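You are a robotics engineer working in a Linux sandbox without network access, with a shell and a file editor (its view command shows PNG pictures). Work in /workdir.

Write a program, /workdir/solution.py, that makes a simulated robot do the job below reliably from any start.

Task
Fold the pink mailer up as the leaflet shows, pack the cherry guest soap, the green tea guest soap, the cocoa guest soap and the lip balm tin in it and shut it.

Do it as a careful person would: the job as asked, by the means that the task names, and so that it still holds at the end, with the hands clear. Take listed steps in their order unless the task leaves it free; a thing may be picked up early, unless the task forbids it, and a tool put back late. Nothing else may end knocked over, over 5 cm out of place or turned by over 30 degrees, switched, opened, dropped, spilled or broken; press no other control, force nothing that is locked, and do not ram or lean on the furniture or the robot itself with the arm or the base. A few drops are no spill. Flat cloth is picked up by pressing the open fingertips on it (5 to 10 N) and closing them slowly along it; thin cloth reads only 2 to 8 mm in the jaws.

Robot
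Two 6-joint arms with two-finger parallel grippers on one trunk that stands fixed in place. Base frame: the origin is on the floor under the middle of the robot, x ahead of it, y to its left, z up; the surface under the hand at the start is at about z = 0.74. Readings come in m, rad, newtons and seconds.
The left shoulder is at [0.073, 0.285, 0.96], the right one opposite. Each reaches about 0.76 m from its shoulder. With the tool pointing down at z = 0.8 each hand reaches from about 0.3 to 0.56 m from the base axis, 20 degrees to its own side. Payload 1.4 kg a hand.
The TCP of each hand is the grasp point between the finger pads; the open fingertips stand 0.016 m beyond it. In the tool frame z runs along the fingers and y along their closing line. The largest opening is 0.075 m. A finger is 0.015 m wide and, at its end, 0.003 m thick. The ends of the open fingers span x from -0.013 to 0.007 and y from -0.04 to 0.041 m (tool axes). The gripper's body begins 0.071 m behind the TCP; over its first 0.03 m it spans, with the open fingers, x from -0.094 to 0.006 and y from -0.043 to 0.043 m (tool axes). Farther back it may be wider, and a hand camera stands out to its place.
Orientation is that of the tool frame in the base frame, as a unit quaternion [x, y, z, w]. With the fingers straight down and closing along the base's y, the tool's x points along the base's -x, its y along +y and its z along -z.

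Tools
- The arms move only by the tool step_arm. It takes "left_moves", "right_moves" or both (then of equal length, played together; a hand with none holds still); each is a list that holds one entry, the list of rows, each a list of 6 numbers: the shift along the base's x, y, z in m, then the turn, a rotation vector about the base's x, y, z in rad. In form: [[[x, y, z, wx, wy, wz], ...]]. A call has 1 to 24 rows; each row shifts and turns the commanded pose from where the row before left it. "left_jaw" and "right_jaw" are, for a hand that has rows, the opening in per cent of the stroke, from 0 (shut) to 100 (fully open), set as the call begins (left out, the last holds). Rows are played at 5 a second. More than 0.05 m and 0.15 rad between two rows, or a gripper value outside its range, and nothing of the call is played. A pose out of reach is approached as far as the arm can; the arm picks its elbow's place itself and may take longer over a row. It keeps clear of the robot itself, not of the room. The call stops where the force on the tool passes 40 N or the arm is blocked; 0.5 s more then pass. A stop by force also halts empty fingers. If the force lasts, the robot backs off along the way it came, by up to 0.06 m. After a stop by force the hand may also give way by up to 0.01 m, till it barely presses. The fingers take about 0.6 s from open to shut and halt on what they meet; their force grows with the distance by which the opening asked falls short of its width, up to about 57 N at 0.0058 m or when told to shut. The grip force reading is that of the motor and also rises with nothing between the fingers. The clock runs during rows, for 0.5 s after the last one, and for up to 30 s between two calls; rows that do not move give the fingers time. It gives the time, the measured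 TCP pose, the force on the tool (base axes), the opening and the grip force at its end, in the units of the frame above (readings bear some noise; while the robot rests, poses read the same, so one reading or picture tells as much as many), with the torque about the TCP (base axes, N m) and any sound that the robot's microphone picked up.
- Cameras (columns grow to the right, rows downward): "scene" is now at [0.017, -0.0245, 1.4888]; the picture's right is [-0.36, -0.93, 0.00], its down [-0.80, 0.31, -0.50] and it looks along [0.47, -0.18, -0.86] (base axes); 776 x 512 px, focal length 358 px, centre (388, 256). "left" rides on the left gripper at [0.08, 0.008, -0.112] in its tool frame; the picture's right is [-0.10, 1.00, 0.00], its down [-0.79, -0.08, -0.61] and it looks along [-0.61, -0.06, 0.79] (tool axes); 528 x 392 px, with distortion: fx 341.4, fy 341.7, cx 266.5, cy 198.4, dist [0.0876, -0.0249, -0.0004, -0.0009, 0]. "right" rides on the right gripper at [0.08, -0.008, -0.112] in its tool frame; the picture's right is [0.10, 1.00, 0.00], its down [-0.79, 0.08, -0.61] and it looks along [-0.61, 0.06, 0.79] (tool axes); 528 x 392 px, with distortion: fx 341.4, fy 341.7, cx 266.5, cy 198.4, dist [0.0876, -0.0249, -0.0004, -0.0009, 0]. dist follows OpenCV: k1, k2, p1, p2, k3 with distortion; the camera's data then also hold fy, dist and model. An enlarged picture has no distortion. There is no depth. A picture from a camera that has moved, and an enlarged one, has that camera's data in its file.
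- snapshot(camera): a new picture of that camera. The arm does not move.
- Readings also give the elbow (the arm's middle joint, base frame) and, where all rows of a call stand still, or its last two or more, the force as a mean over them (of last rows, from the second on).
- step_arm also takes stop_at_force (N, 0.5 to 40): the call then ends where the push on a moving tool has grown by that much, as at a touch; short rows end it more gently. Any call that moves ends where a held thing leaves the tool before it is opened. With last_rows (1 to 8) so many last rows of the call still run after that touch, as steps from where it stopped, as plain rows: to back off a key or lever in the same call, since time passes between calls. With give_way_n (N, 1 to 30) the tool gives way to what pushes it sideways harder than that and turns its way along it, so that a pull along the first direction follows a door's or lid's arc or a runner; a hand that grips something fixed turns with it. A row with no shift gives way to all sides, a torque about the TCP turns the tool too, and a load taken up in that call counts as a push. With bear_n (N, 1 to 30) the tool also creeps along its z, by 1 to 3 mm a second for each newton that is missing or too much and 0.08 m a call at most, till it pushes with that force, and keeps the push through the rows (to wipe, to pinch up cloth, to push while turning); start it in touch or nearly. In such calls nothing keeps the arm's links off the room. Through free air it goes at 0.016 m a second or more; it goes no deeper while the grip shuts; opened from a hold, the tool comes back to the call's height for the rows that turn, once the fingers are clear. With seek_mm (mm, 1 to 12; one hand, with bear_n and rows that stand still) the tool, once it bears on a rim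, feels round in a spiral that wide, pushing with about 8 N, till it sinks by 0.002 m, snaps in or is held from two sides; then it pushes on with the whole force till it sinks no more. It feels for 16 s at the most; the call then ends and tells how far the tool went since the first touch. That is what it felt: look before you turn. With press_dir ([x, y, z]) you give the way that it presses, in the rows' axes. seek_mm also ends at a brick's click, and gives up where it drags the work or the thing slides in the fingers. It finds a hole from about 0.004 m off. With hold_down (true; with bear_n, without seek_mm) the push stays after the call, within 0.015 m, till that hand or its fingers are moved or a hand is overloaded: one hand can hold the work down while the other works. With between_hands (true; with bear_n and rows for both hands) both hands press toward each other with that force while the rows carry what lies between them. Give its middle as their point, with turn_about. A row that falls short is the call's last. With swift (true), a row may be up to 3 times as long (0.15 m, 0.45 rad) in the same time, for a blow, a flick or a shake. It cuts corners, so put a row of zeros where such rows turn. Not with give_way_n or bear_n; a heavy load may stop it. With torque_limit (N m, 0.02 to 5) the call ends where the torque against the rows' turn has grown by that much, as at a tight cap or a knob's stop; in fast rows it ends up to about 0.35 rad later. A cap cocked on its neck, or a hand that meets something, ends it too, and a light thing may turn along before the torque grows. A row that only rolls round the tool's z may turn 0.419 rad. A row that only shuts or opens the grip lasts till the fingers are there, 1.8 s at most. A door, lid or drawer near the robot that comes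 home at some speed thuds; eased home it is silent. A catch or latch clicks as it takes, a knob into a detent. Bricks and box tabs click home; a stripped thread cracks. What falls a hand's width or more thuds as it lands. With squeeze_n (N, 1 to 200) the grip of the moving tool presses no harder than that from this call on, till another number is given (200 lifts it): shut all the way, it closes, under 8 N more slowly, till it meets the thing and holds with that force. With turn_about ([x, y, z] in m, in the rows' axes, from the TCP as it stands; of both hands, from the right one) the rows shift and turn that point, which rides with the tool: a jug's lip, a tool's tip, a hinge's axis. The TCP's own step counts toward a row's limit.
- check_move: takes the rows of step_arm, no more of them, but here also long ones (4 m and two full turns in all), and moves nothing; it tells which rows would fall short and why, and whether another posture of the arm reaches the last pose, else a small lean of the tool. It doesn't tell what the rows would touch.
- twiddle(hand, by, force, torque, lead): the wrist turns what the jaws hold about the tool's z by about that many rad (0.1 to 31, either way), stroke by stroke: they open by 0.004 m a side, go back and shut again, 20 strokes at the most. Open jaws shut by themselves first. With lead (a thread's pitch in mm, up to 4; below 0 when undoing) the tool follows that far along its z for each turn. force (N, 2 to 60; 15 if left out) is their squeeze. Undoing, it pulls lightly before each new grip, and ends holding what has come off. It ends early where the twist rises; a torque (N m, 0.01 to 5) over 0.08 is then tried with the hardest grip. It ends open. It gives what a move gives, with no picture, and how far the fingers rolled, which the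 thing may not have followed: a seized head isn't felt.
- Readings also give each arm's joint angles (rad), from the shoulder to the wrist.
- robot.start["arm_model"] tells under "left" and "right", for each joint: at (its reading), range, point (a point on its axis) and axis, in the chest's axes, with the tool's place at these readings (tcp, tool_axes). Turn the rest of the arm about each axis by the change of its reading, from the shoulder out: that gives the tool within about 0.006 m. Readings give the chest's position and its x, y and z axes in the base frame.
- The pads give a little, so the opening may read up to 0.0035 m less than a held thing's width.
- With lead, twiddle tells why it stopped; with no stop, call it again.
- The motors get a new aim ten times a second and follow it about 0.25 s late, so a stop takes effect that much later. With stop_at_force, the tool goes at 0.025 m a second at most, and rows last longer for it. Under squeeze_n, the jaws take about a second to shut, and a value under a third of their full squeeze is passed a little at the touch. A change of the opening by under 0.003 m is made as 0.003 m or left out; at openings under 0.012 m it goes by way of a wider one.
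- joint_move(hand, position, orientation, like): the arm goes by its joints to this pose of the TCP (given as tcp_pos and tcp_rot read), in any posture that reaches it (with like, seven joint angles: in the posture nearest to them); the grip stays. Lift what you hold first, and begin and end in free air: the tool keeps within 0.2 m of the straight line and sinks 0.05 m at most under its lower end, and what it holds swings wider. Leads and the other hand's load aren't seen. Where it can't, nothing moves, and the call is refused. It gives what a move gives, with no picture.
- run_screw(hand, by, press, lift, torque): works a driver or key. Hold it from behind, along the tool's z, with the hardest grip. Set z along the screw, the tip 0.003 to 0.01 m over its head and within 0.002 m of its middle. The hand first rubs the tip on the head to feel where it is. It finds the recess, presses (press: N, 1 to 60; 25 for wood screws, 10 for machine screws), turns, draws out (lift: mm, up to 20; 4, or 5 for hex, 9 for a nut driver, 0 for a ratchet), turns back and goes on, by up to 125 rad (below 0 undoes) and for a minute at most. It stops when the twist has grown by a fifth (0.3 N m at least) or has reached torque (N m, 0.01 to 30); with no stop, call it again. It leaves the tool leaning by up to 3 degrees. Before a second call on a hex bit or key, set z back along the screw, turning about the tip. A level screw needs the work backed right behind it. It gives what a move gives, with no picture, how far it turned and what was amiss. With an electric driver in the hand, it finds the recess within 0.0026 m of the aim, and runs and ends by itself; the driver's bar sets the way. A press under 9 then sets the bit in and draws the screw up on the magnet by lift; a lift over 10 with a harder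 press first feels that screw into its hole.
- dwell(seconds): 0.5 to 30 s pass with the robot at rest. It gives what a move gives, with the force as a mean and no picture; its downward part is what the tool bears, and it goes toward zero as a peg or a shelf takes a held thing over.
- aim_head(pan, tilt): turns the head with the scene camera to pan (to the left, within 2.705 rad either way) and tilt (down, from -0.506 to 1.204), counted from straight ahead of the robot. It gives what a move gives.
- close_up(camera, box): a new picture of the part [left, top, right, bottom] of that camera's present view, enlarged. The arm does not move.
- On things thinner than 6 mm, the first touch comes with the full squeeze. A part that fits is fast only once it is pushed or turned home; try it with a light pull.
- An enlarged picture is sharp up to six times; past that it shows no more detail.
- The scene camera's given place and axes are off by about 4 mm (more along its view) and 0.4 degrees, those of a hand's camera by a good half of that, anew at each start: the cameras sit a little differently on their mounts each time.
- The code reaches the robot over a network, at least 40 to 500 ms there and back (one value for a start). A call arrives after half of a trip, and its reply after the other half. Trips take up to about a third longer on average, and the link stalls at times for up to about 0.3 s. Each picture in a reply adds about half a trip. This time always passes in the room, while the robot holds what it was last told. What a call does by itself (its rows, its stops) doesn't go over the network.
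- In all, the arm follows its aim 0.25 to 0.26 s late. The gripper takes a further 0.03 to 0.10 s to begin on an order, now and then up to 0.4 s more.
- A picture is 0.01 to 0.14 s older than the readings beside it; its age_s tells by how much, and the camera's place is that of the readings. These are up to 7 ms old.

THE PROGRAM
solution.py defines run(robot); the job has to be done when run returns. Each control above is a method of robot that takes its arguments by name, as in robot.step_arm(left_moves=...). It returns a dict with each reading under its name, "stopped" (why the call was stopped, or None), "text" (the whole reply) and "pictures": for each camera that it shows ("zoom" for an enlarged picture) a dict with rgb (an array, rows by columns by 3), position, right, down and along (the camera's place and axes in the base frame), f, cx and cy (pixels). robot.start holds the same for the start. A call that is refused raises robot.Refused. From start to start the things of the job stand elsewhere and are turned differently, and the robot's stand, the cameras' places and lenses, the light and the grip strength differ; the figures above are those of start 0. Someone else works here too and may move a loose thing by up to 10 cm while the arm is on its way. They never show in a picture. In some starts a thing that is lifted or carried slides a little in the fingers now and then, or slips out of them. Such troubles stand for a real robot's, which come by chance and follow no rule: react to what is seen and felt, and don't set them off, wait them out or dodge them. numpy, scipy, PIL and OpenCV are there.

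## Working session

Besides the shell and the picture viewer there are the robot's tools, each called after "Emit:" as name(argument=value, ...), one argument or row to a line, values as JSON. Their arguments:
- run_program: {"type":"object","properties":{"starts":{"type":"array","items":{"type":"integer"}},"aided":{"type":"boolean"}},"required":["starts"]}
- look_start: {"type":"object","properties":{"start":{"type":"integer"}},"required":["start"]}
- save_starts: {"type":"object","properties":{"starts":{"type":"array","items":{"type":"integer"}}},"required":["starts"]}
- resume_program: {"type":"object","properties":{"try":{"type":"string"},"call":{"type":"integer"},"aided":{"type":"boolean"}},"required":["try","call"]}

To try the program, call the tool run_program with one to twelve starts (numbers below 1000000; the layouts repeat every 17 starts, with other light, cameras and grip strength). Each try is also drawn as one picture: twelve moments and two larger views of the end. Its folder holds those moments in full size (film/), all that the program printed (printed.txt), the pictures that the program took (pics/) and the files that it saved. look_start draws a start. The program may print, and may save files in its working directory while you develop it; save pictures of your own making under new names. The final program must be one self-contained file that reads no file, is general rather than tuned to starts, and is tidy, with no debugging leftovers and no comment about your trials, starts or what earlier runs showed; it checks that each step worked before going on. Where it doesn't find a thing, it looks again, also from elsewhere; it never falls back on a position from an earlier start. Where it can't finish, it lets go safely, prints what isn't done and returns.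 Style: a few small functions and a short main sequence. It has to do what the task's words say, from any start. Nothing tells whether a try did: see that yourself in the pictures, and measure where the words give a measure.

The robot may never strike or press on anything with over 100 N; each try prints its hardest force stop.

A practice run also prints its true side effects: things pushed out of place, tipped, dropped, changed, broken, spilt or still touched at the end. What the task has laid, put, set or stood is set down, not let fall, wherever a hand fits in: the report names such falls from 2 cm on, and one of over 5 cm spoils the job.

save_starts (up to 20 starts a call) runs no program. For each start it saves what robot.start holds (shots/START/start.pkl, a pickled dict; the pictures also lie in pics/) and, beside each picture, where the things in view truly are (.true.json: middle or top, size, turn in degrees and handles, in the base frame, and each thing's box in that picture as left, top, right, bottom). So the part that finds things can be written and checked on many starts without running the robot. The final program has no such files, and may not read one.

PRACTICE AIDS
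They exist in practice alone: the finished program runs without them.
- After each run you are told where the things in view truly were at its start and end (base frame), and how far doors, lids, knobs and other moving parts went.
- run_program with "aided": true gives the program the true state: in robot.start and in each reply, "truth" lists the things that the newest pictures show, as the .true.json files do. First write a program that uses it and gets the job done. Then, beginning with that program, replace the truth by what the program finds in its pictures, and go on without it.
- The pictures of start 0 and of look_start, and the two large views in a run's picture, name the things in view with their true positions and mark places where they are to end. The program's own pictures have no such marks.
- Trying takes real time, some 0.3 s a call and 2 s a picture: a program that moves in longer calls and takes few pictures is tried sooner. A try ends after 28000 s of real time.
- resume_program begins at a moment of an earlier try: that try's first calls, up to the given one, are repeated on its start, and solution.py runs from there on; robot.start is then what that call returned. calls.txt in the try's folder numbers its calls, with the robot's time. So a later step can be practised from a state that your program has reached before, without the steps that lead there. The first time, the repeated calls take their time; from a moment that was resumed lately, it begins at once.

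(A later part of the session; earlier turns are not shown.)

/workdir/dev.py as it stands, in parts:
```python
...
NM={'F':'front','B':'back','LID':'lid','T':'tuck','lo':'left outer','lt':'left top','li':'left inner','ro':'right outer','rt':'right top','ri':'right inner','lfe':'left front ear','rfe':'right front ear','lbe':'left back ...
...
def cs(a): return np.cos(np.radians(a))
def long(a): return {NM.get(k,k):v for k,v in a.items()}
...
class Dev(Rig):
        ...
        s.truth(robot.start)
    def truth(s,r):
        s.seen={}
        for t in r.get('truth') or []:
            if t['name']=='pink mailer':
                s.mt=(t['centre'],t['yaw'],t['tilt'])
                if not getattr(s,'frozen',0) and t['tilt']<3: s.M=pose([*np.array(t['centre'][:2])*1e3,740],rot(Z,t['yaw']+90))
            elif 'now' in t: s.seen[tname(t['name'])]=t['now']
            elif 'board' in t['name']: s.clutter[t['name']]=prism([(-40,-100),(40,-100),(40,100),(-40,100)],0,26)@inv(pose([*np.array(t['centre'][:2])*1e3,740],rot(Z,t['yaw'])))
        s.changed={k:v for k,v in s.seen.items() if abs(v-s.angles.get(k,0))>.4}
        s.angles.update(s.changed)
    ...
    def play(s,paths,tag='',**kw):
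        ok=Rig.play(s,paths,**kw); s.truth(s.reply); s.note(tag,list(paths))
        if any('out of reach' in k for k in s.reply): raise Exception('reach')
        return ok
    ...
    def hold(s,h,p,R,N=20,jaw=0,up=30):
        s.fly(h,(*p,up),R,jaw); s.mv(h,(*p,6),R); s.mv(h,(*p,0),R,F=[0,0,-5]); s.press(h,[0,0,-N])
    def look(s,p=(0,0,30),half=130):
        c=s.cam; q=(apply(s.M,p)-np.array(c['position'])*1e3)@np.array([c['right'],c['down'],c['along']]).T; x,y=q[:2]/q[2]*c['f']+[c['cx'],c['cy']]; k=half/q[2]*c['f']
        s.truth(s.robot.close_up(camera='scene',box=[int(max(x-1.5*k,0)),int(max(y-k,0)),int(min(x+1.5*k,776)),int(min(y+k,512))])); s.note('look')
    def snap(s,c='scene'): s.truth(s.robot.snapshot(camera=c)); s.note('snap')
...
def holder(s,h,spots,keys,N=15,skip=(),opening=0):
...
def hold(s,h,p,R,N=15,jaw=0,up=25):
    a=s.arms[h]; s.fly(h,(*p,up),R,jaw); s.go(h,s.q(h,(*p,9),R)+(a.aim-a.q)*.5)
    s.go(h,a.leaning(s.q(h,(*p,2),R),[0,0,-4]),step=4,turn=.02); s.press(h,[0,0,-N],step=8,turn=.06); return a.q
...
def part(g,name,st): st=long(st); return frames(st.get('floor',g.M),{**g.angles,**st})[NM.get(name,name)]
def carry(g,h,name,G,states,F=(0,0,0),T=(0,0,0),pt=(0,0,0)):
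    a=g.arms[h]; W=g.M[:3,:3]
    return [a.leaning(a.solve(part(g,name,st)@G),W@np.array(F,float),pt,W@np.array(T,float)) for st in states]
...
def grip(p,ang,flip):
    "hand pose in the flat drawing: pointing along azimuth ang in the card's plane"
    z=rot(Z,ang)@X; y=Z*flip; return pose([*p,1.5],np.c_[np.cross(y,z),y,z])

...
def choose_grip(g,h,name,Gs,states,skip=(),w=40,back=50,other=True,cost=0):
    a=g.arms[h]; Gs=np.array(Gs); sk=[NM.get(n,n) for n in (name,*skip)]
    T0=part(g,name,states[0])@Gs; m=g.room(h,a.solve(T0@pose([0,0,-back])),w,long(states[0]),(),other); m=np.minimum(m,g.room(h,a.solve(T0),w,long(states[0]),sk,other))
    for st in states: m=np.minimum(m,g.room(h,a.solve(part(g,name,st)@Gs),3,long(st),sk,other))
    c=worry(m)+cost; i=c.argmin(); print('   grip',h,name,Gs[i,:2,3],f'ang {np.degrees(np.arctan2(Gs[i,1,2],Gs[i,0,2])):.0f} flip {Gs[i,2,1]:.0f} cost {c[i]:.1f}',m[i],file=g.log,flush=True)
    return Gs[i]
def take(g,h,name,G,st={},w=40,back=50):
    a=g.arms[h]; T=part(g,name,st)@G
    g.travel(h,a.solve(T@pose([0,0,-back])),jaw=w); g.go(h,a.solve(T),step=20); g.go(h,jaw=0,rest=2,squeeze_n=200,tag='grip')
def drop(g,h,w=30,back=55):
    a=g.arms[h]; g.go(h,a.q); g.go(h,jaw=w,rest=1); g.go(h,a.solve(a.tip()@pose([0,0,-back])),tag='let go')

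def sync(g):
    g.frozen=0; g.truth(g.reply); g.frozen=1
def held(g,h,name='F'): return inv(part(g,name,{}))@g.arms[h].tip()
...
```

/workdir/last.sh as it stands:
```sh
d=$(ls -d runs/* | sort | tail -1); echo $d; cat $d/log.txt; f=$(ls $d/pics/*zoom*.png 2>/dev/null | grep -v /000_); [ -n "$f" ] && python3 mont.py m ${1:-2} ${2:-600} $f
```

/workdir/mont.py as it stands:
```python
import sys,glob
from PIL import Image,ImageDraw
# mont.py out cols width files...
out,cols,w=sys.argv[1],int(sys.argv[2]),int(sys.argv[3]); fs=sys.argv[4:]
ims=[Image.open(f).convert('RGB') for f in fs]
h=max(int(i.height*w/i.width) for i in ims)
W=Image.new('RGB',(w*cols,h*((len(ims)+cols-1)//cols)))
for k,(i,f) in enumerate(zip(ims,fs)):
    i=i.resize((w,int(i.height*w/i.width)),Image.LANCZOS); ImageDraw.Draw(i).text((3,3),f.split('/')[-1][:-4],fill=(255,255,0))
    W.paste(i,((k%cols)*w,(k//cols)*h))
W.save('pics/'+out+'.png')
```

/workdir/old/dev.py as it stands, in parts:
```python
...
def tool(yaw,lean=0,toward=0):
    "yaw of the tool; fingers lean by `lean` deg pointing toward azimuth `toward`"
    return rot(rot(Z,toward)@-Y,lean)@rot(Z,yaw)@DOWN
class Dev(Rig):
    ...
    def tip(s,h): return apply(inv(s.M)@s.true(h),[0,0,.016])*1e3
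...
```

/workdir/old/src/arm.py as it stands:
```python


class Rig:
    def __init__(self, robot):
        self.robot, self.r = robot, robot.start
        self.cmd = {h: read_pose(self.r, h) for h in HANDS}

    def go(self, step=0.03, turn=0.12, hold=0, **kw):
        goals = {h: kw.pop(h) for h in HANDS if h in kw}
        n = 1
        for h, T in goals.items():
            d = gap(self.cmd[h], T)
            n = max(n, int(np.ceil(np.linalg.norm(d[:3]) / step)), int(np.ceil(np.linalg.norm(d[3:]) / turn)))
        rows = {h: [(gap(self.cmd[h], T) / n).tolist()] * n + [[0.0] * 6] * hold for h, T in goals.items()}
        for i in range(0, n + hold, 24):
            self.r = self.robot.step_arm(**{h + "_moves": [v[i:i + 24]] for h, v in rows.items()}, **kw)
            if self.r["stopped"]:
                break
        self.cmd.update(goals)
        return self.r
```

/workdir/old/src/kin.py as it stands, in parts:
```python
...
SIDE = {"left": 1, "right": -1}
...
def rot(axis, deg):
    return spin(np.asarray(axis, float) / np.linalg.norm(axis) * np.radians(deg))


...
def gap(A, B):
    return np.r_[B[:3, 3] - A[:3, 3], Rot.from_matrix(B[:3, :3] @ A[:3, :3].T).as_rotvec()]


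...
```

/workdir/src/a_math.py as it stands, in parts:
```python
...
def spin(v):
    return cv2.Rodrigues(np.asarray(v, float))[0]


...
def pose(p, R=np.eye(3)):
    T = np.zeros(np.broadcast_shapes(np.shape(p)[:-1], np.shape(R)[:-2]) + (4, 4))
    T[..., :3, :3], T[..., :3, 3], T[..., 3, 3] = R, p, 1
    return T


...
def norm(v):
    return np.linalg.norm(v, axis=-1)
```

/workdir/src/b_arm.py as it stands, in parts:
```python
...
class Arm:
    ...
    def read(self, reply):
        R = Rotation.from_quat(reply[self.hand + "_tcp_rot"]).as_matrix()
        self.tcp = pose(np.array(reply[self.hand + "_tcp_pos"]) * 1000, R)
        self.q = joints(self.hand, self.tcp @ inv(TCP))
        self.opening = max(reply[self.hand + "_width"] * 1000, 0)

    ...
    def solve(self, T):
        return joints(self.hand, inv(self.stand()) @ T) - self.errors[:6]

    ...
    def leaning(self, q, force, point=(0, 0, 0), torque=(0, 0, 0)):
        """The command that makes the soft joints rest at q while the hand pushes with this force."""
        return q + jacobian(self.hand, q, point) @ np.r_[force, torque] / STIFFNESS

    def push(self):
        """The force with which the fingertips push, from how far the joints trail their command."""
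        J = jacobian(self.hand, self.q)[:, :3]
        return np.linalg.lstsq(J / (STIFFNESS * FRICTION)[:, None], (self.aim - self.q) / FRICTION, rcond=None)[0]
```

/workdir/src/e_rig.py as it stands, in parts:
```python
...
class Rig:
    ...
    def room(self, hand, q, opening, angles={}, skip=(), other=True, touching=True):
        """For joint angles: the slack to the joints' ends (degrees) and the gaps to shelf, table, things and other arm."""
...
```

```bash
cd /workdir
cat >> dev.py <<'EOF'

def rollq(g,o,v,z,pitch,lam=0,w=75,F=(0,0),uf=-65.5,chk=True):
    s=SIDE[o]; R=rot(X,-s*lam)@rot(Y,-pitch)@tool(-90*s); pt=np.array([0,s*w/2,0])
    q=g.q(o,np.array([uf+(75+w)/2*cs(pitch),s*v,z])-R@pt,R)
    if chk: print('    ',v,z,g.room(o,q,w,skip=[NM[o[0]+k] for k in ('o','t','i','fe','be')]+['front']),file=g.log)
    return g.arms[o].leaning(q,g.M[:3,:3]@[0,s*F[0],F[1]],pt)
def glide(g,h,q,n=4):
    a=g.arms[h]; A=a.tip(a.aim); d=gap(A,a.tip(q))
    return [a.solve(pose(A[:3,3]+f*d[:3],spin(f*d[3:])@A[:3,:3])) for f in np.linspace(0,1,n+1)[1:]]
EOF
cat > solution.py <<'EOF'
exec(open('/workdir/dev.py').read())
def run(robot):
    g=Dev(robot,14,('073_start14',108)); o='left'; h='right'; arm=g.arms[o]; s=SIDE[o]; sync(g); a=g.arms[h]
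    G=held(g,h); P=lambda *k,**kw:rollq(g,o,*k,**kw)
    H=lambda F,f=0,N=10:carry(g,h,'F',G,[{'F':F}],F=[0,s*f,-N])
    g.go(o,*glide(g,o,P(150,100,26,25,0,uf=-70)),tag='turn')
    g.play({o:[P(130,103,26,10,75,(-2,0),-70)],h:H(90,2)},left_jaw=100,step=10); g.look((0,40,70),170)
    for v,z,F,uf in ((97,103,(-3,-1),-69),(74,88,(-2,-4),-67),(68,84,(-1,-5),-65)):
        g.play({o:[P(v,z,26,0,75,F,uf)],h:H(91,-F[0])},step=10)
    g.look((0,40,70),170)
    g.go(h,a.q); g.go(h,jaw=20,rest=1); T=a.tip(); g.go(h,a.solve(pose(part(g,'F',{})[:3,0]*-50)@T),tag='let go'); g.snap(); sync(g)
    n='rbe'; B0=g.angles['back']; e0=g.angles[NM[n]]
    Gs=[grip((64+hh,-s*(99.8+r)),180+s*an,f) for hh,r in ((22,30),(28,36),(18,38)) for an in range(-70,71,7) for f in (1,-1)]
    sts=[{'B':B0,n:e0},{'B':B0,n:75},{'B':78,n:88},{'B':92,n:90}]
    G=choose_grip(g,h,n,Gs,sts,skip=('ro','rt','ri','B','rfe'),w=30,back=45)
    take(g,h,n,G,w=30,back=45)
    g.go(h,*carry(g,h,n,G,sts[1:],F=[0,0,-4],T=[0,-100,0]),tag='erect'); g.angles.update(back=90)
    g.look((0,0,70),170)
    for v,z,p,F in ((60,69,22,(0,-4)),(55,48,14,(2,-3)),(70,30,6,(3,-2)),(82,26,4,(4,-1)),(90,25,4,(6,0)),(90,25,4,(12,0))):
        g.go(o,P(v,z,p,0,75,F),step=8)
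        if norm(arm.push())>22: break
    g.look((0,60,70),150)
EOF
sed -i 's/def truth(s,r):/def truth(s,r):/' dev.py
```

```text
(no output)
```

Emit:
resume_program(
  try="runs/073_start14",
  call=108,
  aided=true,
)

```text
start 14: the program crashed; ended at 185 s after 15 calls; force stops 0; side effects: mailer right back ear is still touched; mailer left inner is still touched; picture: runs/076_start14/film.png
truly, at the start (base frame, m): pink mailer middle [0.412, -0.109, 0.741], turned -109.0 degrees; cherry guest soap middle [0.509, 0.232, 0.757], turned 64.0 degrees; pink mailer inside top [0.416, -0.11, 0.743], turned -109.0 degrees; green tea guest soap middle [0.419, 0.276, 0.757], turned 64.0 degrees; cocoa guest soap middle [0.371, -0.4, 0.757], turned -90.0 degrees; lip balm tin middle [0.471, -0.4, 0.757], turned -90.0 degrees; pink mailer right outer wall middle [0.367, -0.236, 0.741], turned to 0.0 degrees (shut 90.0, open 0.0); pink mailer right wall top middle [0.356, -0.269, 0.741], turned to 0.0 degrees (shut 90.0, open 0.0); pink mailer right inner wall middle [0.344, -0.302, 0.741], turned to 0.0 degrees (shut 90.0, open 0.0); pink mailer right back ear middle [0.458, -0.261, 0.741], turned to 0.0 degrees (shut 90.0, open 0.0); pink mailer right front ear middle [0.28, -0.199, 0.741], turned to -0.0 degrees (shut 90.0, open 0.0); sample board middle [0.421, -0.4, 0.744], turned -90.0 degrees; pink mailer back wall middle [0.502, -0.14, 0.741], turned to -0.0 degrees (shut 90.0, open 0.0); pink mailer front wall middle [0.322, -0.077, 0.741], turned to 0.0 degrees (shut 90.0, open 0.0); pink mailer right lid wing middle [0.554, -0.281, 0.741], turned to 0.0 degrees (shut 90.0, open 0.0); pink mailer left front ear middle [0.365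, 0.044, 0.741], turned to -0.0 degrees (shut 90.0, open 0.0)
truly, at the end (base frame, m): pink mailer middle [0.413, -0.106, 0.741], turned -108.0 degrees; cherry guest soap middle [0.509, 0.233, 0.757], turned 66.0 degrees; pink mailer inside top [0.417, -0.107, 0.743], turned -108.0 degrees; green tea guest soap middle [0.419, 0.276, 0.757], turned 64.0 degrees; cocoa guest soap middle [0.371, -0.4, 0.757], turned -90.0 degrees; lip balm tin middle [0.471, -0.4, 0.757], turned -90.0 degrees; pink mailer right back ear middle [0.422, -0.213, 0.777], turned to 90.8 degrees (shut 90.0, open 0.0); pink mailer left inner wall middle [0.434, -0.04, 0.819], turned to 21.0 degrees (shut 90.0, open 0.0); pink mailer left front ear middle [0.406, 0.002, 0.775], turned to 89.6 degrees (shut 90.0, open 0.0); pink mailer right outer wall middle [0.373, -0.234, 0.749], turned to 13.6 degrees (shut 90.0, open 0.0); pink mailer left wall top middle [0.444, -0.01, 0.807], turned to 49.9 degrees (shut 90.0, open 0.0); pink mailer right front ear middle [0.334, -0.204, 0.775], turned to 51.6 degrees (shut 90.0, open 0.0); pink mailer left outer wall middle [0.444, -0.007, 0.773], turned to 89.9 degrees (shut 90.0, open 0.0); pink mailer right wall top middle [0.362, -0.266, 0.757], turned to 1.0 degrees (shut 90.0, open 0.0); pink mailer front wall middle [0.348, -0.085, 0.772], turned to 82.1 degrees (shut 90.0, open 0.0); pink mailer left back ear middle [0.482, -0.024, 0.776], turned to 92.4 degrees (shut 90.0, open 0.0)
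truly, parts that move: pink mailer right outer wall turns from 90 (shut) to 0 (open) degrees: 0 at the start, -0.2 to 96.3 on the way, 13.6 at the end; pink mailer right wall top turns from 90 (shut) to 0 (open) degrees: 0 at the start, 0 to 11.1 on the way, 1 at the end; pink mailer right inner wall turns from 90 (shut) to 0 (open) degrees: 0 at the start, 0 to 9.7 on the way, 1.1 at the end; pink mailer right back ear turns from 90 (shut) to 0 (open) degrees: 0 at the start, 0 to 103.4 on the way, 90.8 at the end; pink mailer right front ear turns from 90 (shut) to 0 (open) degrees: -0 at the start, -0 to 105.1 on the way, 51.6 at the end; pink mailer back wall turns from 90 (shut) to 0 (open) degrees: -0 at the start, -0 to 137.3 on the way, 59.9 at the end; pink mailer front wall turns from 90 (shut) to 0 (open) degrees: 0 at the start, -63.6 to 91.4 on the way, 82.1 at the end; pink mailer right lid wing turns from 90 (shut) to 0 (open) degrees: 0 at the start, 0 to 1.4 on the way, 1.4 at the end
Traceback (most recent call last):
  File "solution.py", line 17, in run
    g.go(h,*carry(g,h,n,G,sts[1:],F=[0,0,-4],T=[0,-100,0]),tag='erect'); g.angles.update(back=90)
    ~~~~^^^^^^^^^^^^^^^^^^^^^^^^^^^^^^^^^^^^^^^^^^^^^^^^^^^^^^^^^^^^^^^
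  File "/workdir/src/e_rig.py", line 73, in go
    return self.play({hand: path or [self.arms[hand].aim]}, **options)
           ~~~~~~~~~^^^^^^^^^^^^^^^^^^^^^^^^^^^^^^^^^^^^^^^^^^^^^^^^^^
  File "<string>", line 52, in play
Exception: reach
```

```bash
cd /workdir; sh last.sh
```

```text
runs/076_start14
     150 100 [ 50.2 187.8 125.3 134.6 140. ]
109 turn l[-25.5 153.9 105.1] P[ 0.4 -1.  -1.9] lt=7.4 lfe=80 lo=66.4 lbe=75 M([0.41, -0.102, 0.741], -110.0, 0)
     130 103 [ 51.6 146.2  98.   98.5  83.1]
110  l[-28.7 119.5  95.3] P[-1.8 -0.6  1.1] w75.0/0 r[-64.3 -75.2  35.9] P[-0.6 -0.3 -4.1] w2.5/59 rfe=51.6 lt=15.7 lfe=88.5 F=89 lo=76.4 ro=5 lbe=81.3 M([0.41, -0.101, 0.741], -110.0, 0)
111 look  
     97 103 [ 54.6 130.6  97.6  97.8  45.8]
112  l[-29.1  83.   90.6] P[-1.9 -0.8  1.1] w75.0/0 r[-64.1 -74.7  36.1] P[-0.9 -0.9 -0.8] w2.5/59 li=11.6 lt=21.4 lfe=90 lo=90.4 F=89.5 ro=4.3 lbe=93.6
     74 88 [ 57.1 122.7  82.6  82.8  18. ]
113  l[-36.6  76.5  69.6] P[-1.5 -2.1 -2. ] w75.0/0 r[-63.2 -75.1  36. ] P[-0.5  0.2 -5.3] w2.5/59 li=15.8 lt=40.6 F=90.2 ro=3.3 lbe=98.9
     68 84 [ 57.6 122.3  78.6  78.4  11.2]
114  l[-37.1  74.6  66.3] P[-0.7 -1.6 -3.9] w75.0/0 r[-62.8 -75.5  35.8] P[-0.6 -0.9 -4.8] w2.5/59 li=20.7 lt=41.4 lbe=99.9
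115 look  
116  r[-63.4 -74.2  36.3] P[ 0.2 -0.2 -0.2] w2.5/59 
117  r[-63.6 -74.1  36.4] P[ 0.2 -0.3 -0.1] w20.6/0 lt=41.9 F=85.3 ro=9.5 M([0.41, -0.102, 0.741], -110.0, 0)
118 let go r[-68.5 -75.7  81.6] P[-0.2 -1.2  1.9] w20.6/0 
119 snap  
   grip right rbe [  92.  -135.8] ang 124 flip 1 cost 18.1 [26.1 72.7  9.6 11.4 -9.7]
120  r[  40.4 -145.1   80.1] P[ 0.1  0.8 -2. ] w30.4/0 lt=42.5 ro=9.9
121  r[  49.7 -122.8   41.7] P[ 0.8  1.1 -2.4] w30.4/0 
122 grip r[  52.3 -122.2   41.9] P[ 0.4  0.7 -1.3] w2.1/59 rbe=54.5 lt=43.2 ro=10.3 F=84.7 M([0.41, -0.102, 0.742], -109.0, 0)
123 erect r[  36.2 -100.9   34.8] P[0. 0. 0.] w2.1/59 rbe=90.8 lfe=89.6 ro=13.6 lt=49.9 lo=89.9 F=82.1 lbe=92.4 M([0.413, -0.106, 0.741], -108.0, 0) [right hand out of reach, approached as far as the arm can: row 10 (row 10: the arm would meet the other arm; short by 0.007 m and 0.087 rad)]
```

```bash
cd /workdir; cat > solution.py <<'EOF'
exec(open('/workdir/dev.py').read())
def run(robot):
    g=Dev(robot,14,('076_start14',122)); o='left'; h='right'; arm=g.arms[o]; s=SIDE[o]; sync(g); a=g.arms[h]
    P=lambda *k,**kw:rollq(g,o,*k,**kw); n='rbe'; G=held(g,h,n)
    sts=[{'B':75,n:55},{'B':92,n:55}]
    for q in carry(g,h,n,G,sts): print(g.room(h,q,3,long(sts[1]),[NM[n]]),file=g.log)
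    g.go(h,*carry(g,h,n,G,sts,F=[0,0,-4],T=[0,-100,0]),tag='erect'); g.angles.update(back=90)
    g.look((0,0,70),170)
    for v,z,p,w,F in ((66,80,26,70,(-1,-5)),(60,69,22,66,(0,-4)),(55,48,14,60,(2,-3)),(70,30,6,57,(3,-2)),(82,26,4,57,(4,-1)),(90,25,4,57,(6,0)),(90,25,4,57,(12,0))):
        g.go(o,P(v,z,p,0,w,F,-62+(w-75)/2*cs(p)*0),step=8,jaw=w)
        if norm(arm.push())>22: break
    g.look((0,60,70),150)
EOF
python3 - <<'EOF'
s=open('/workdir/dev.py').read()
s=s.replace("np.array([uf+(75+w)/2*cs(pitch),s*v,z])","np.array([uf+(w if w else 37.5)*cs(pitch),s*v,z])")
open('/workdir/dev.py','w').write(s)
EOF
```

```text
(no output)
```

Emit:
resume_program(
  try="runs/076_start14",
  call=122,
  aided=true,
)

```text
start 14: the program ran to its end; ended at 193 s after 10 calls; force stops 0; side effects: mailer front is still touched; mailer right back ear is still touched; mailer left inner is still touched; picture: runs/077_start14/film.png
truly, at the start (base frame, m): pink mailer middle [0.412, -0.109, 0.741], turned -109.0 degrees; cherry guest soap middle [0.509, 0.232, 0.757], turned 64.0 degrees; pink mailer inside top [0.416, -0.11, 0.743], turned -109.0 degrees; green tea guest soap middle [0.419, 0.276, 0.757], turned 64.0 degrees; cocoa guest soap middle [0.371, -0.4, 0.757], turned -90.0 degrees; lip balm tin middle [0.471, -0.4, 0.757], turned -90.0 degrees; pink mailer right outer wall middle [0.367, -0.236, 0.741], turned to 0.0 degrees (shut 90.0, open 0.0); pink mailer right wall top middle [0.356, -0.269, 0.741], turned to 0.0 degrees (shut 90.0, open 0.0); pink mailer right inner wall middle [0.344, -0.302, 0.741], turned to 0.0 degrees (shut 90.0, open 0.0); pink mailer right back ear middle [0.458, -0.261, 0.741], turned to 0.0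 degrees (shut 90.0, open 0.0); pink mailer right front ear middle [0.28, -0.199, 0.741], turned to -0.0 degrees (shut 90.0, open 0.0); sample board middle [0.421, -0.4, 0.744], turned -90.0 degrees; pink mailer back wall middle [0.502, -0.14, 0.741], turned to -0.0 degrees (shut 90.0, open 0.0); pink mailer front wall middle [0.322, -0.077, 0.741], turned to 0.0 degrees (shut 90.0, open 0.0); pink mailer right lid wing middle [0.554, -0.281, 0.741], turned to 0.0 degrees (shut 90.0, open 0.0); pink mailer left front ear middle [0.365, 0.044, 0.741], turned to -0.0 degrees (shut 90.0, open 0.0)
truly, at the end (base frame, m): pink mailer middle [0.451, -0.077, 0.743], turned -131.0 degrees; pink mailer inside top [0.454, -0.08, 0.744], turned -131.0 degrees; green tea guest soap middle [0.419, 0.276, 0.757], turned 64.0 degrees; cocoa guest soap middle [0.371, -0.4, 0.757], turned -90.0 degrees; lip balm tin middle [0.471, -0.4, 0.757], turned -90.0 degrees; pink mailer right back ear middle [0.407, -0.205, 0.772], turned to 28.9 degrees (shut 90.0, open 0.0); pink mailer right outer wall middle [0.363, -0.179, 0.743], turned to 3.5 degrees (shut 90.0, open 0.0); pink mailer right wall top middle [0.34, -0.205, 0.745], turned to 0.9 degrees (shut 90.0, open 0.0); pink mailer front wall middle [0.399, -0.033, 0.774], turned to 82.7 degrees (shut 90.0, open 0.0); pink mailer right inner wall middle [0.317, -0.231, 0.748], turned to 1.0 degrees (shut 90.0, open 0.0); pink mailer left front ear middle [0.487, 0.024, 0.777], turned to 89.6 degrees (shut 90.0, open 0.0); pink mailer right front ear middle [0.339, -0.136, 0.774], turned to 51.5 degrees (shut 90.0, open 0.0); pink mailer left inner wall middle [0.499, -0.021, 0.789], turned to 49.5 degrees (shut 90.0, open 0.0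); pink mailer right lid wing middle [0.426, -0.21, 0.868], turned to 1.3 degrees (shut 90.0, open 0.0); pink mailer left wall top middle [0.517, 0.0, 0.807], turned to 79.8 degrees (shut 90.0, open 0.0); pink mailer left outer wall middle [0.519, 0.002, 0.775], turned to 88.0 degrees (shut 90.0, open 0.0)
truly, parts that move: pink mailer right outer wall turns from 90 (shut) to 0 (open) degrees: 0 at the start, 0 to 29.3 on the way, 3.5 at the end; pink mailer right wall top turns from 90 (shut) to 0 (open) degrees: 0 at the start, 0 to 1.2 on the way, 0.9 at the end; pink mailer right inner wall turns from 90 (shut) to 0 (open) degrees: 0 at the start, 0 to 1.2 on the way, 1 at the end; pink mailer right back ear turns from 90 (shut) to 0 (open) degrees: 0 at the start, 0 to 56.6 on the way, 28.9 at the end; pink mailer right front ear turns from 90 (shut) to 0 (open) degrees: -0 at the start, -0 to 55.4 on the way, 51.5 at the end; pink mailer back wall turns from 90 (shut) to 0 (open) degrees: -0 at the start, -0 to 56.8 on the way, 56.8 at the end; pink mailer front wall turns from 90 (shut) to 0 (open) degrees: 0 at the start, 0 to 90.2 on the way, 82.7 at the end; pink mailer right lid wing turns from 90 (shut) to 0 (open) degrees: 0 at the start, 0 to 1.3 on the way, 1.3 at the end
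```

```bash
cd /workdir; sh last.sh
```

```text
runs/077_start14
[28.3 81.6 56.8 -8.1 91.1]
[13.9 54.1  9.9  4.4 70.5]
123 erect r[  32.7 -123.8   29.4] P[-0.5 -0.7 -1.4] w2.1/59 rbe=56.6 ro=5 li=21.1 lt=50.2 F=82.2 lbe=89.9 M([0.411, -0.103, 0.741], -108.0, 0)
124 look  
     66 80 [ 59.  124.   76.7  67.9  76. ]
125  l[-40.2  69.9  56.2] P[-1.4 -1.  -1.5] w70.1/1 lt=60.6 F=82.7 M([0.412, -0.103, 0.741], -108.0, 0)
     60 69 [ 59.1 126.3  73.1  65.   67.1]
126  l[-40.9  69.2  53. ] P[-0.4 -0.8 -3.1] w66.1/0 li=21.6 lt=69.1 F=83.3
     55 48 [ 48.5 133.9  64.5  48.3  58.9]
127  l[-40.4  71.5  47.2] P[ 0.7 -0.  -6.5] w60.1/0 li=22.8 lt=89.3 F=84.4 M([0.411, -0.103, 0.741], -108.0, 0)
     70 30 [ 39.2 148.7  56.5  21.4  72.9]
128  l[-38.7  73.2  36.6] P[ 0.9  2.6 -6.2] w57.1/0 rbe=55.8 lfe=89.6 li=39.7 lt=97.4 lo=89.9 F=85.6 M([0.412, -0.102, 0.741], -109.0, 0)
     82 26 [ 37.5 155.3  54.7  13.9  83.4]
129  l[-35.   87.2  30.9] P[ 0.6  3.2 -5.2] w57.1/0 rbe=51.3 ro=4.2 li=55.3 M([0.418, -0.096, 0.741], -112.0, 0)
     90 25 [ 38.5 158.   53.7  13.4  91.1]
130  l[-35.4 105.   28.1] P[ 0.5  3.9 -3.7] w57.1/0 rbe=35.2 ro=3.2 F=83.3 lfe=89.1 li=44.9 lt=83.2 lo=87.7 M([0.45, -0.092, 0.741], -128.0, 0)
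     90 25 [ 38.5 158.   53.7  13.4  91.1]
131  l[-36.4 123.1  29.7] P[-0.5  7.5 -2.7] w57.1/0 rbe=29 F=82.8 lfe=89.6 li=49.2 lt=80.1 M([0.451, -0.077, 0.743], -131.0, 1)
132 look  
```

```bash
cd /workdir
cat > solution.py <<'EOF'
exec(open('/workdir/dev.py').read())
def run(robot):
    g=Dev(robot,14,('077_start14',127)); o='left'; h='right'; arm=g.arms[o]; s=SIDE[o]; sync(g); a=g.arms[h]
    P=lambda *k,**kw:rollq(g,o,*k,**kw)
    g.go(o,P(58,42,12,0,58,(1,-5),-62),step=8,jaw=58)
    drop(g,h,w=20,back=50); g.look((0,0,70),170)
    keys=[(P(v,z,p,0,57,chk=False),57,{}) for v,z,p in ((55,48,14),(70,30,6),(90,25,4))]
    p,R=g.holder(h,[(-5,-s*v) for v in (180,200,215)],keys,N=18,skip=[NM[k] for k in ('ro','rt','ri')])
    hq=g.hold(h,p,R,N=18,up=45)
    for v,z,p,w,F in ((70,30,6,57,(3,-2)),(82,26,4,57,(4,-1)),(88,25,4,57,(5,0)),(90,25,4,57,(8,0)),(90,25,4,57,(12,0)),(90,25,4,57,(17,0))):
        g.play({o:[P(v,z,p,0,w,F,-62)],h:[a.leaning(hq,g.M[:3,:3]@[0,-s*F[0]*.4,-18])]},step=8)
    g.look((0,60,70),150)
EOF
```

```text
(no output)
```

Emit:
resume_program(
  try="runs/077_start14",
  call=127,
  aided=true,
)

```text
start 14: the program ran to its end; ended at 207 s after 16 calls; force stops 0; side effects: mailer front is still touched; mailer right inner is still touched; mailer left inner is still touched; picture: runs/078_start14/film.png
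truly, at the start (base frame, m): pink mailer middle [0.412, -0.109, 0.741], turned -109.0 degrees; cherry guest soap middle [0.509, 0.232, 0.757], turned 64.0 degrees; pink mailer inside top [0.416, -0.11, 0.743], turned -109.0 degrees; green tea guest soap middle [0.419, 0.276, 0.757], turned 64.0 degrees; cocoa guest soap middle [0.371, -0.4, 0.757], turned -90.0 degrees; lip balm tin middle [0.471, -0.4, 0.757], turned -90.0 degrees; pink mailer right outer wall middle [0.367, -0.236, 0.741], turned to 0.0 degrees (shut 90.0, open 0.0); pink mailer right wall top middle [0.356, -0.269, 0.741], turned to 0.0 degrees (shut 90.0, open 0.0); pink mailer right inner wall middle [0.344, -0.302, 0.741], turned to 0.0 degrees (shut 90.0, open 0.0); pink mailer right back ear middle [0.458, -0.261, 0.741], turned to 0.0 degrees (shut 90.0, open 0.0); pink mailer right front ear middle [0.28, -0.199, 0.741], turned to -0.0 degrees (shut 90.0, open 0.0); sample board middle [0.421, -0.4, 0.744], turned -90.0 degrees; pink mailer back wall middle [0.502, -0.14, 0.741], turned to -0.0 degrees (shut 90.0, open 0.0); pink mailer front wall middle [0.322, -0.077, 0.741], turned to 0.0 degrees (shut 90.0, open 0.0); pink mailer right lid wing middle [0.554, -0.281, 0.741], turned to 0.0 degrees (shut 90.0, open 0.0); pink mailer left front ear middle [0.365, 0.044, 0.741], turned to -0.0 degrees (shut 90.0, open 0.0)
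truly, at the end (base frame, m): pink mailer middle [0.411, -0.101, 0.743], turned -109.0 degrees; cherry guest soap middle [0.509, 0.233, 0.757], turned 66.0 degrees; green tea guest soap middle [0.419, 0.276, 0.757], turned 64.0 degrees; cocoa guest soap middle [0.371, -0.4, 0.757], turned -90.0 degrees; lip balm tin middle [0.471, -0.4, 0.757], turned -90.0 degrees; pink mailer right inner wall middle [0.344, -0.294, 0.741], turned to 1.7 degrees (shut 90.0, open 0.0); pink mailer left front ear middle [0.409, 0.006, 0.774], turned to 89.4 degrees (shut 90.0, open 0.0); pink mailer left inner wall middle [0.44, -0.018, 0.775], turned to 64.4 degrees (shut 90.0, open 0.0); pink mailer right wall top middle [0.356, -0.261, 0.742], turned to 0.8 degrees (shut 90.0, open 0.0); pink mailer left outer wall middle [0.445, -0.002, 0.773], turned to 89.0 degrees (shut 90.0, open 0.0); pink mailer left wall top middle [0.445, -0.005, 0.804], turned to 97.0 degrees (shut 90.0, open 0.0); pink mailer right outer wall middle [0.367, -0.228, 0.743], turned to -3.2 degrees (shut 90.0, open 0.0); pink mailer left back ear middle [0.48, -0.018, 0.774], turned to 89.4 degrees (shut 90.0, open 0.0); pink mailer front wall middle [0.349, -0.079, 0.774], turned to 85.8 degrees (shut 90.0, open 0.0); pink mailer right front ear middle [0.332, -0.197, 0.776], turned to 51.8 degrees (shut 90.0, open 0.0); pink mailer right back ear middle [0.414, -0.225, 0.776], turned to 53.2 degrees (shut 90.0, open 0.0)
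truly, parts that move: pink mailer right outer wall turns from 90 (shut) to 0 (open) degrees: 0 at the start, -3.2 to 10.3 on the way, -3.2 at the end; pink mailer right wall top turns from 90 (shut) to 0 (open) degrees: 0 at the start, -0.9 to 1.1 on the way, 0.8 at the end; pink mailer right inner wall turns from 90 (shut) to 0 (open) degrees: 0 at the start, -0.5 to 1.7 on the way, 1.7 at the end; pink mailer right back ear turns from 90 (shut) to 0 (open) degrees: 0 at the start, 0 to 56.6 on the way, 53.2 at the end; pink mailer right front ear turns from 90 (shut) to 0 (open) degrees: -0 at the start, -0 to 52.2 on the way, 51.8 at the end; pink mailer back wall turns from 90 (shut) to 0 (open) degrees: -0 at the start, -0 to -0 on the way, -0 at the end; pink mailer front wall turns from 90 (shut) to 0 (open) degrees: 0 at the start, 0 to 85.9 on the way, 85.8 at the end; pink mailer right lid wing turns from 90 (shut) to 0 (open) degrees: 0 at the start, 0 to 0 on the way, 0 at the end
```

```bash
cd /workdir; sh last.sh
```

```text
runs/078_start14
     58 42 [ 45.9 138.2  61.4  43.   61.1]
128  l[-40.6  67.7  39.7] P[-0.  -0.1 -6.8] w57.1/1 li=27.9 lt=97.5 F=85.6 M([0.411, -0.103, 0.741], -108.0, 0)
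129  r[  29.3 -123.6   30.2] P[-0.2 -0.1  0.1] w2.1/59 
130  r[  29.4 -124.1   30.1] P[-0.1  0.1  0.1] w20.1/0 rbe=53.2 ro=9.2 li=26.2 lt=97.9 rfe=52.2 M([0.411, -0.101, 0.741], -109.0, 0)
131 let go r[  -2.8 -145.9   59.1] P[-2.4 -1.5  2.7] w20.1/0 
132 look  
   holder right [  -5. -215.] lean 10 toward -20 lag 0.04 [43.6 85.4 35.8 31.6 99. ] 0.1s
133  r[  -7.8 -213.8   46.9] P[-0.1 -0.3  3.4] 
134  r[  -1.  -212.7   11.8] P[ 0.1  0.3 -1.8] ri=-0.2 rt=-0.6 ro=5.5 rfe=51.8
135  r[  -5.7 -214.9    2.3] P[-0.1 -0.1 -2. ] lt=98.4 ro=0.7
136 press r[  -6.3 -214.9    1.4] P[ -0.1  -0.1 -16.7] ri=0.3 ro=0
     70 30 [ 38.8 149.5  56.5  22.1 123.9]
137  l[-38.8  72.4  29.3] P[ 0.1  2.7 -3.5] w57.1/1 r[  -6.2 -215.9    1.4] P[ -0.   -1.1 -18.3] li=43.8
     82 26 [ 37.2 155.8  54.7  14.6 136.6]
138  l[-38.6  83.2  26.8] P[ 0.3  3.8 -2.6] w57.1/0 r[  -6.1 -216.1    1.4] P[ -0.   -1.4 -18.4] lfe=89.6 li=61.4 lo=90
     88 25 [ 38.  157.8  53.7  14.2 142.8]
139  l[-38.1  84.   25.9] P[ 1.2  5.5 -4.2] w57.1/0 r[  -6.1 -216.2    1.4] P[ -0.   -1.8 -18.5] li=61.9
     90 25 [ 38.2 158.4  53.7  14.1 144.9]
140  l[-37.9  86.7  25.9] P[ 1.4  8.5 -4.9] w57.3/1 r[  -6.1 -216.5    1.4] P[ -0.   -3.  -18.3] li=64 lo=89.1 lt=97.3 lbe=89.5 M([0.411, -0.101, 0.742], -109.0, 0)
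     90 25 [ 38.2 158.4  53.7  14.1 144.5]
141  l[-38.4  89.2  26.5] P[ 0.9 12.2 -4.2] w57.1/0 r[  -6.2 -216.6    1.5] P[ -0.1  -4.6 -17.8] ri=1 rt=0.3 ro=-1.8
     90 25 [ 38.2 158.4  53.7  14.1 144.6]
142  l[-38.4  91.6  26.9] P[ 0.6 16.9 -3.6] w57.1/0 r[  -6.3 -217.     1.5] P[ -0.   -6.5 -18.3] ri=1.7 rt=0.8 ro=-3.2 M([0.411, -0.101, 0.743], -109.0, 1)
143 look  
```

```bash
cd /workdir; cat > solution.py <<'EOF'
exec(open('/workdir/dev.py').read())
def run(robot):
    g=Dev(robot,14,('078_start14',138)); o='left'; h='right'; arm=g.arms[o]; s=SIDE[o]; sync(g); a=g.arms[h]; hq=a.q
    P=lambda *k,**kw:rollq(g,o,*k,**kw,chk=False)
    for v,z,p,w,F in ((84,28,4,57,(5,0)),(86,32,4,57,(6,1)),(88,35,4,57,(7,2)),(90,37,4,57,(9,2)),(90,37,4,57,(13,2))):
        g.play({o:[P(v,z,p,0,w,F,-62)],h:[a.leaning(hq,g.M[:3,:3]@[0,-s*F[0]*.4,-18])]},step=8); print('     ',[k for k in g.reply if not k.startswith(('left','right'))],file=g.log)
    g.look((0,60,50),110)
    g.go(o,P(70,37,4,0,57,(0,0),-68),tag='release'); g.look((0,60,50),110); print(g.reply['text'][-400:],file=g.log)
EOF
```

```text
(no output)
```

Emit:
resume_program(
  try="runs/078_start14",
  call=138,
  aided=true,
)

```text
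start 14: the program ran to its end; ended at 210 s after 8 calls; force stops 0; side effects: mailer front is still touched; mailer right inner is still touched; mailer left inner is still touched; picture: runs/079_start14/film.png
truly, at the start (base frame, m): pink mailer middle [0.412, -0.109, 0.741], turned -109.0 degrees; cherry guest soap middle [0.509, 0.232, 0.757], turned 64.0 degrees; pink mailer inside top [0.416, -0.11, 0.743], turned -109.0 degrees; green tea guest soap middle [0.419, 0.276, 0.757], turned 64.0 degrees; cocoa guest soap middle [0.371, -0.4, 0.757], turned -90.0 degrees; lip balm tin middle [0.471, -0.4, 0.757], turned -90.0 degrees; pink mailer right outer wall middle [0.367, -0.236, 0.741], turned to 0.0 degrees (shut 90.0, open 0.0); pink mailer right wall top middle [0.356, -0.269, 0.741], turned to 0.0 degrees (shut 90.0, open 0.0); pink mailer right inner wall middle [0.344, -0.302, 0.741], turned to 0.0 degrees (shut 90.0, open 0.0); pink mailer right back ear middle [0.458, -0.261, 0.741], turned to 0.0 degrees (shut 90.0, open 0.0); pink mailer right front ear middle [0.28, -0.199, 0.741], turned to -0.0 degrees (shut 90.0, open 0.0); sample board middle [0.421, -0.4, 0.744], turned -90.0 degrees; pink mailer back wall middle [0.502, -0.14, 0.741], turned to -0.0 degrees (shut 90.0, open 0.0); pink mailer front wall middle [0.322, -0.077, 0.741], turned to 0.0 degrees (shut 90.0, open 0.0); pink mailer right lid wing middle [0.554, -0.281, 0.741], turned to 0.0 degrees (shut 90.0, open 0.0); pink mailer left front ear middle [0.365, 0.044, 0.741], turned to -0.0 degrees (shut 90.0, open 0.0)
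truly, at the end (base frame, m): pink mailer middle [0.415, -0.102, 0.742], turned -110.0 degrees; cherry guest soap middle [0.509, 0.233, 0.757], turned 66.0 degrees; pink mailer inside top [0.419, -0.103, 0.743], turned -110.0 degrees; green tea guest soap middle [0.419, 0.276, 0.757], turned 64.0 degrees; cocoa guest soap middle [0.371, -0.4, 0.757], turned -90.0 degrees; lip balm tin middle [0.471, -0.4, 0.757], turned -90.0 degrees; pink mailer right inner wall middle [0.345, -0.294, 0.741], turned to 0.2 degrees (shut 90.0, open 0.0); pink mailer left front ear middle [0.413, 0.006, 0.775], turned to 89.2 degrees (shut 90.0, open 0.0); pink mailer left inner wall middle [0.441, -0.031, 0.785], turned to 48.6 degrees (shut 90.0, open 0.0); pink mailer right wall top middle [0.357, -0.261, 0.741], turned to -0.2 degrees (shut 90.0, open 0.0); pink mailer left wall top middle [0.45, -0.006, 0.805], turned to 83.7 degrees (shut 90.0, open 0.0); pink mailer left outer wall middle [0.451, -0.004, 0.773], turned to 87.8 degrees (shut 90.0, open 0.0); pink mailer front wall middle [0.352, -0.079, 0.773], turned to 83.6 degrees (shut 90.0, open 0.0); pink mailer right outer wall middle [0.369, -0.229, 0.742], turned to 0.0 degrees (shut 90.0, open 0.0); pink mailer left back ear middle [0.486, -0.021, 0.775], turned to 89.2 degrees (shut 90.0, open 0.0); pink mailer right front ear middle [0.333, -0.197, 0.774], turned to 51.7 degrees (shut 90.0, open 0.0)
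truly, parts that move: pink mailer right outer wall turns from 90 (shut) to 0 (open) degrees: 0 at the start, -5.1 to 9.2 on the way, 0 at the end; pink mailer right wall top turns from 90 (shut) to 0 (open) degrees: 0 at the start, -0.9 to 1.4 on the way, -0.2 at the end; pink mailer right inner wall turns from 90 (shut) to 0 (open) degrees: 0 at the start, -0.5 to 2.5 on the way, 0.2 at the end; pink mailer right back ear turns from 90 (shut) to 0 (open) degrees: 0 at the start, 0 to 56.6 on the way, 53.2 at the end; pink mailer right front ear turns from 90 (shut) to 0 (open) degrees: -0 at the start, -0 to 52.2 on the way, 51.7 at the end; pink mailer back wall turns from 90 (shut) to 0 (open) degrees: -0 at the start, -0 to 89.5 on the way, 85.9 at the end; pink mailer front wall turns from 90 (shut) to 0 (open) degrees: 0 at the start, 0 to 85.9 on the way, 83.6 at the end; pink mailer right lid wing turns from 90 (shut) to 0 (open) degrees: 0 at the start, 0 to 1.3 on the way, 1.3 at the end
```

```bash
cd /workdir; sh last.sh
```

```text
runs/079_start14
139  l[-38.8  82.   27.3] P[ 1.1  5.3 -3.3] w57.1/1 r[  -1.6 -218.2    1.3] P[ -0.  -2. -18.]  M([0.411, -0.101, 0.741], -109.0, 0)
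      ['stopped', 'text', 'clock', 'chest position', 'chest axes', 'truth', 'pictures']
140  l[-38.2  84.5  28.8] P[ 1.   6.1 -1.9] w57.3/1 r[  -1.6 -218.2    1.3] P[ -0.   -2.4 -18. ] li=63.8 lt=97.4 lo=89.1 M([0.412, -0.101, 0.741], -109.0, 0)
      ['stopped', 'text', 'clock', 'chest position', 'chest axes', 'truth', 'pictures']
141  l[-35.   87.9  36. ] P[ 0.6  7.  -0.6] w57.1/0 r[  -1.4 -217.9    1.4] P[ -0.1  -2.9 -17.3] ri=0.8 rt=0.1 ro=-1.1 M([0.415, -0.102, 0.742], -110.0, 0)
      ['stopped', 'text', 'clock', 'chest position', 'chest axes', 'truth', 'pictures']
142  l[-34.8  90.7  40.3] P[ 0.8  8.9 -1.6] w57.1/0 r[  -1.4 -218.     1.4] P[ -0.1  -3.7 -17.4] ri=1.5 rt=0.6 ro=-2.8 M([0.415, -0.102, 0.743], -110.0, 1)
      ['stopped', 'text', 'clock', 'chest position', 'chest axes', 'truth', 'pictures']
143  l[-34.9  93.7  42.2] P[ 0.6 12.5 -1.9] w57.3/1 r[  -1.3 -218.3    1.4] P[ -0.1  -5.2 -17.4] ri=2.5 rt=1.4 ro=-5.1 M([0.415, -0.102, 0.744], -110.0, 1)
      ['stopped', 'text', 'clock', 'chest position', 'chest axes', 'truth', 'pictures']
144 look  lbe=89.4
145 release l[-36.7  69.2  42.3] P[ 0.1  0.2 -1. ] w57.1/0 ri=0.2 li=48.7 rt=-0.2 lt=83.8 lo=87.8 F=83.7 ro=0 M([0.415, -0.102, 0.742], -110.0, 0)
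146 look  
0.054]
right_force: [3.5, 5.7, 15.7]
right_moment: [0.01, -0.11, -0.01]
right_width: 0.0
right_finger_force: 44.3
right_joint angles: [-0.084, 0.422, 0.0, 2.302, 0.318, 1.618, 0.728]
right_elbow: [0.188, -0.311, 1.201]
left joints allow a turn about the tool's z of: [0.873, -3.142]
chest position: [-0.0004, 0.0005, 0.96]
chest axes: [[1.0, 0.0, 0.0002], [0.0, 1.0, -0.0003], [-0.0002, 0.0003, 1.0]]
```

```bash
cd /workdir; python3 mont.py m 2 760 $(ls runs/079_start14/pics/*zoom*.png | tail -2) runs/079_start14/film/07*.png; ls start0/pics runs/00[0-9]_start*/pics | head -60
```

```text
runs/002_start1/pics:
000_left.json
000_left.png
000_right.json
000_right.png
000_scene.json
000_scene.png

runs/003_start1/pics:
000_left.json
000_left.png
000_right.json
000_right.png
000_scene.json
000_scene.png
001_zoom.json
001_zoom.png
002_zoom.json
002_zoom.png
003_zoom.json
003_zoom.png
004_zoom.json
004_zoom.png
005_zoom.json
005_zoom.png
006_zoom.json
006_zoom.png
007_zoom.json
007_zoom.png
008_zoom.json
008_zoom.png
009_zoom.json
009_zoom.png
010_zoom.json
010_zoom.png
011_zoom.json
011_zoom.png
012_zoom.json
012_zoom.png
014_scene.json
014_scene.png
015_zoom.json
015_zoom.png
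016_zoom.json
016_zoom.png
017_zoom.json
017_zoom.png

runs/004_start14/pics:
000_left.json
000_left.png
000_right.json
000_right.png
000_scene.json
000_scene.png
002_zoom.json
002_zoom.png
004_zoom.json
004_zoom.png
006_zoom.json
```

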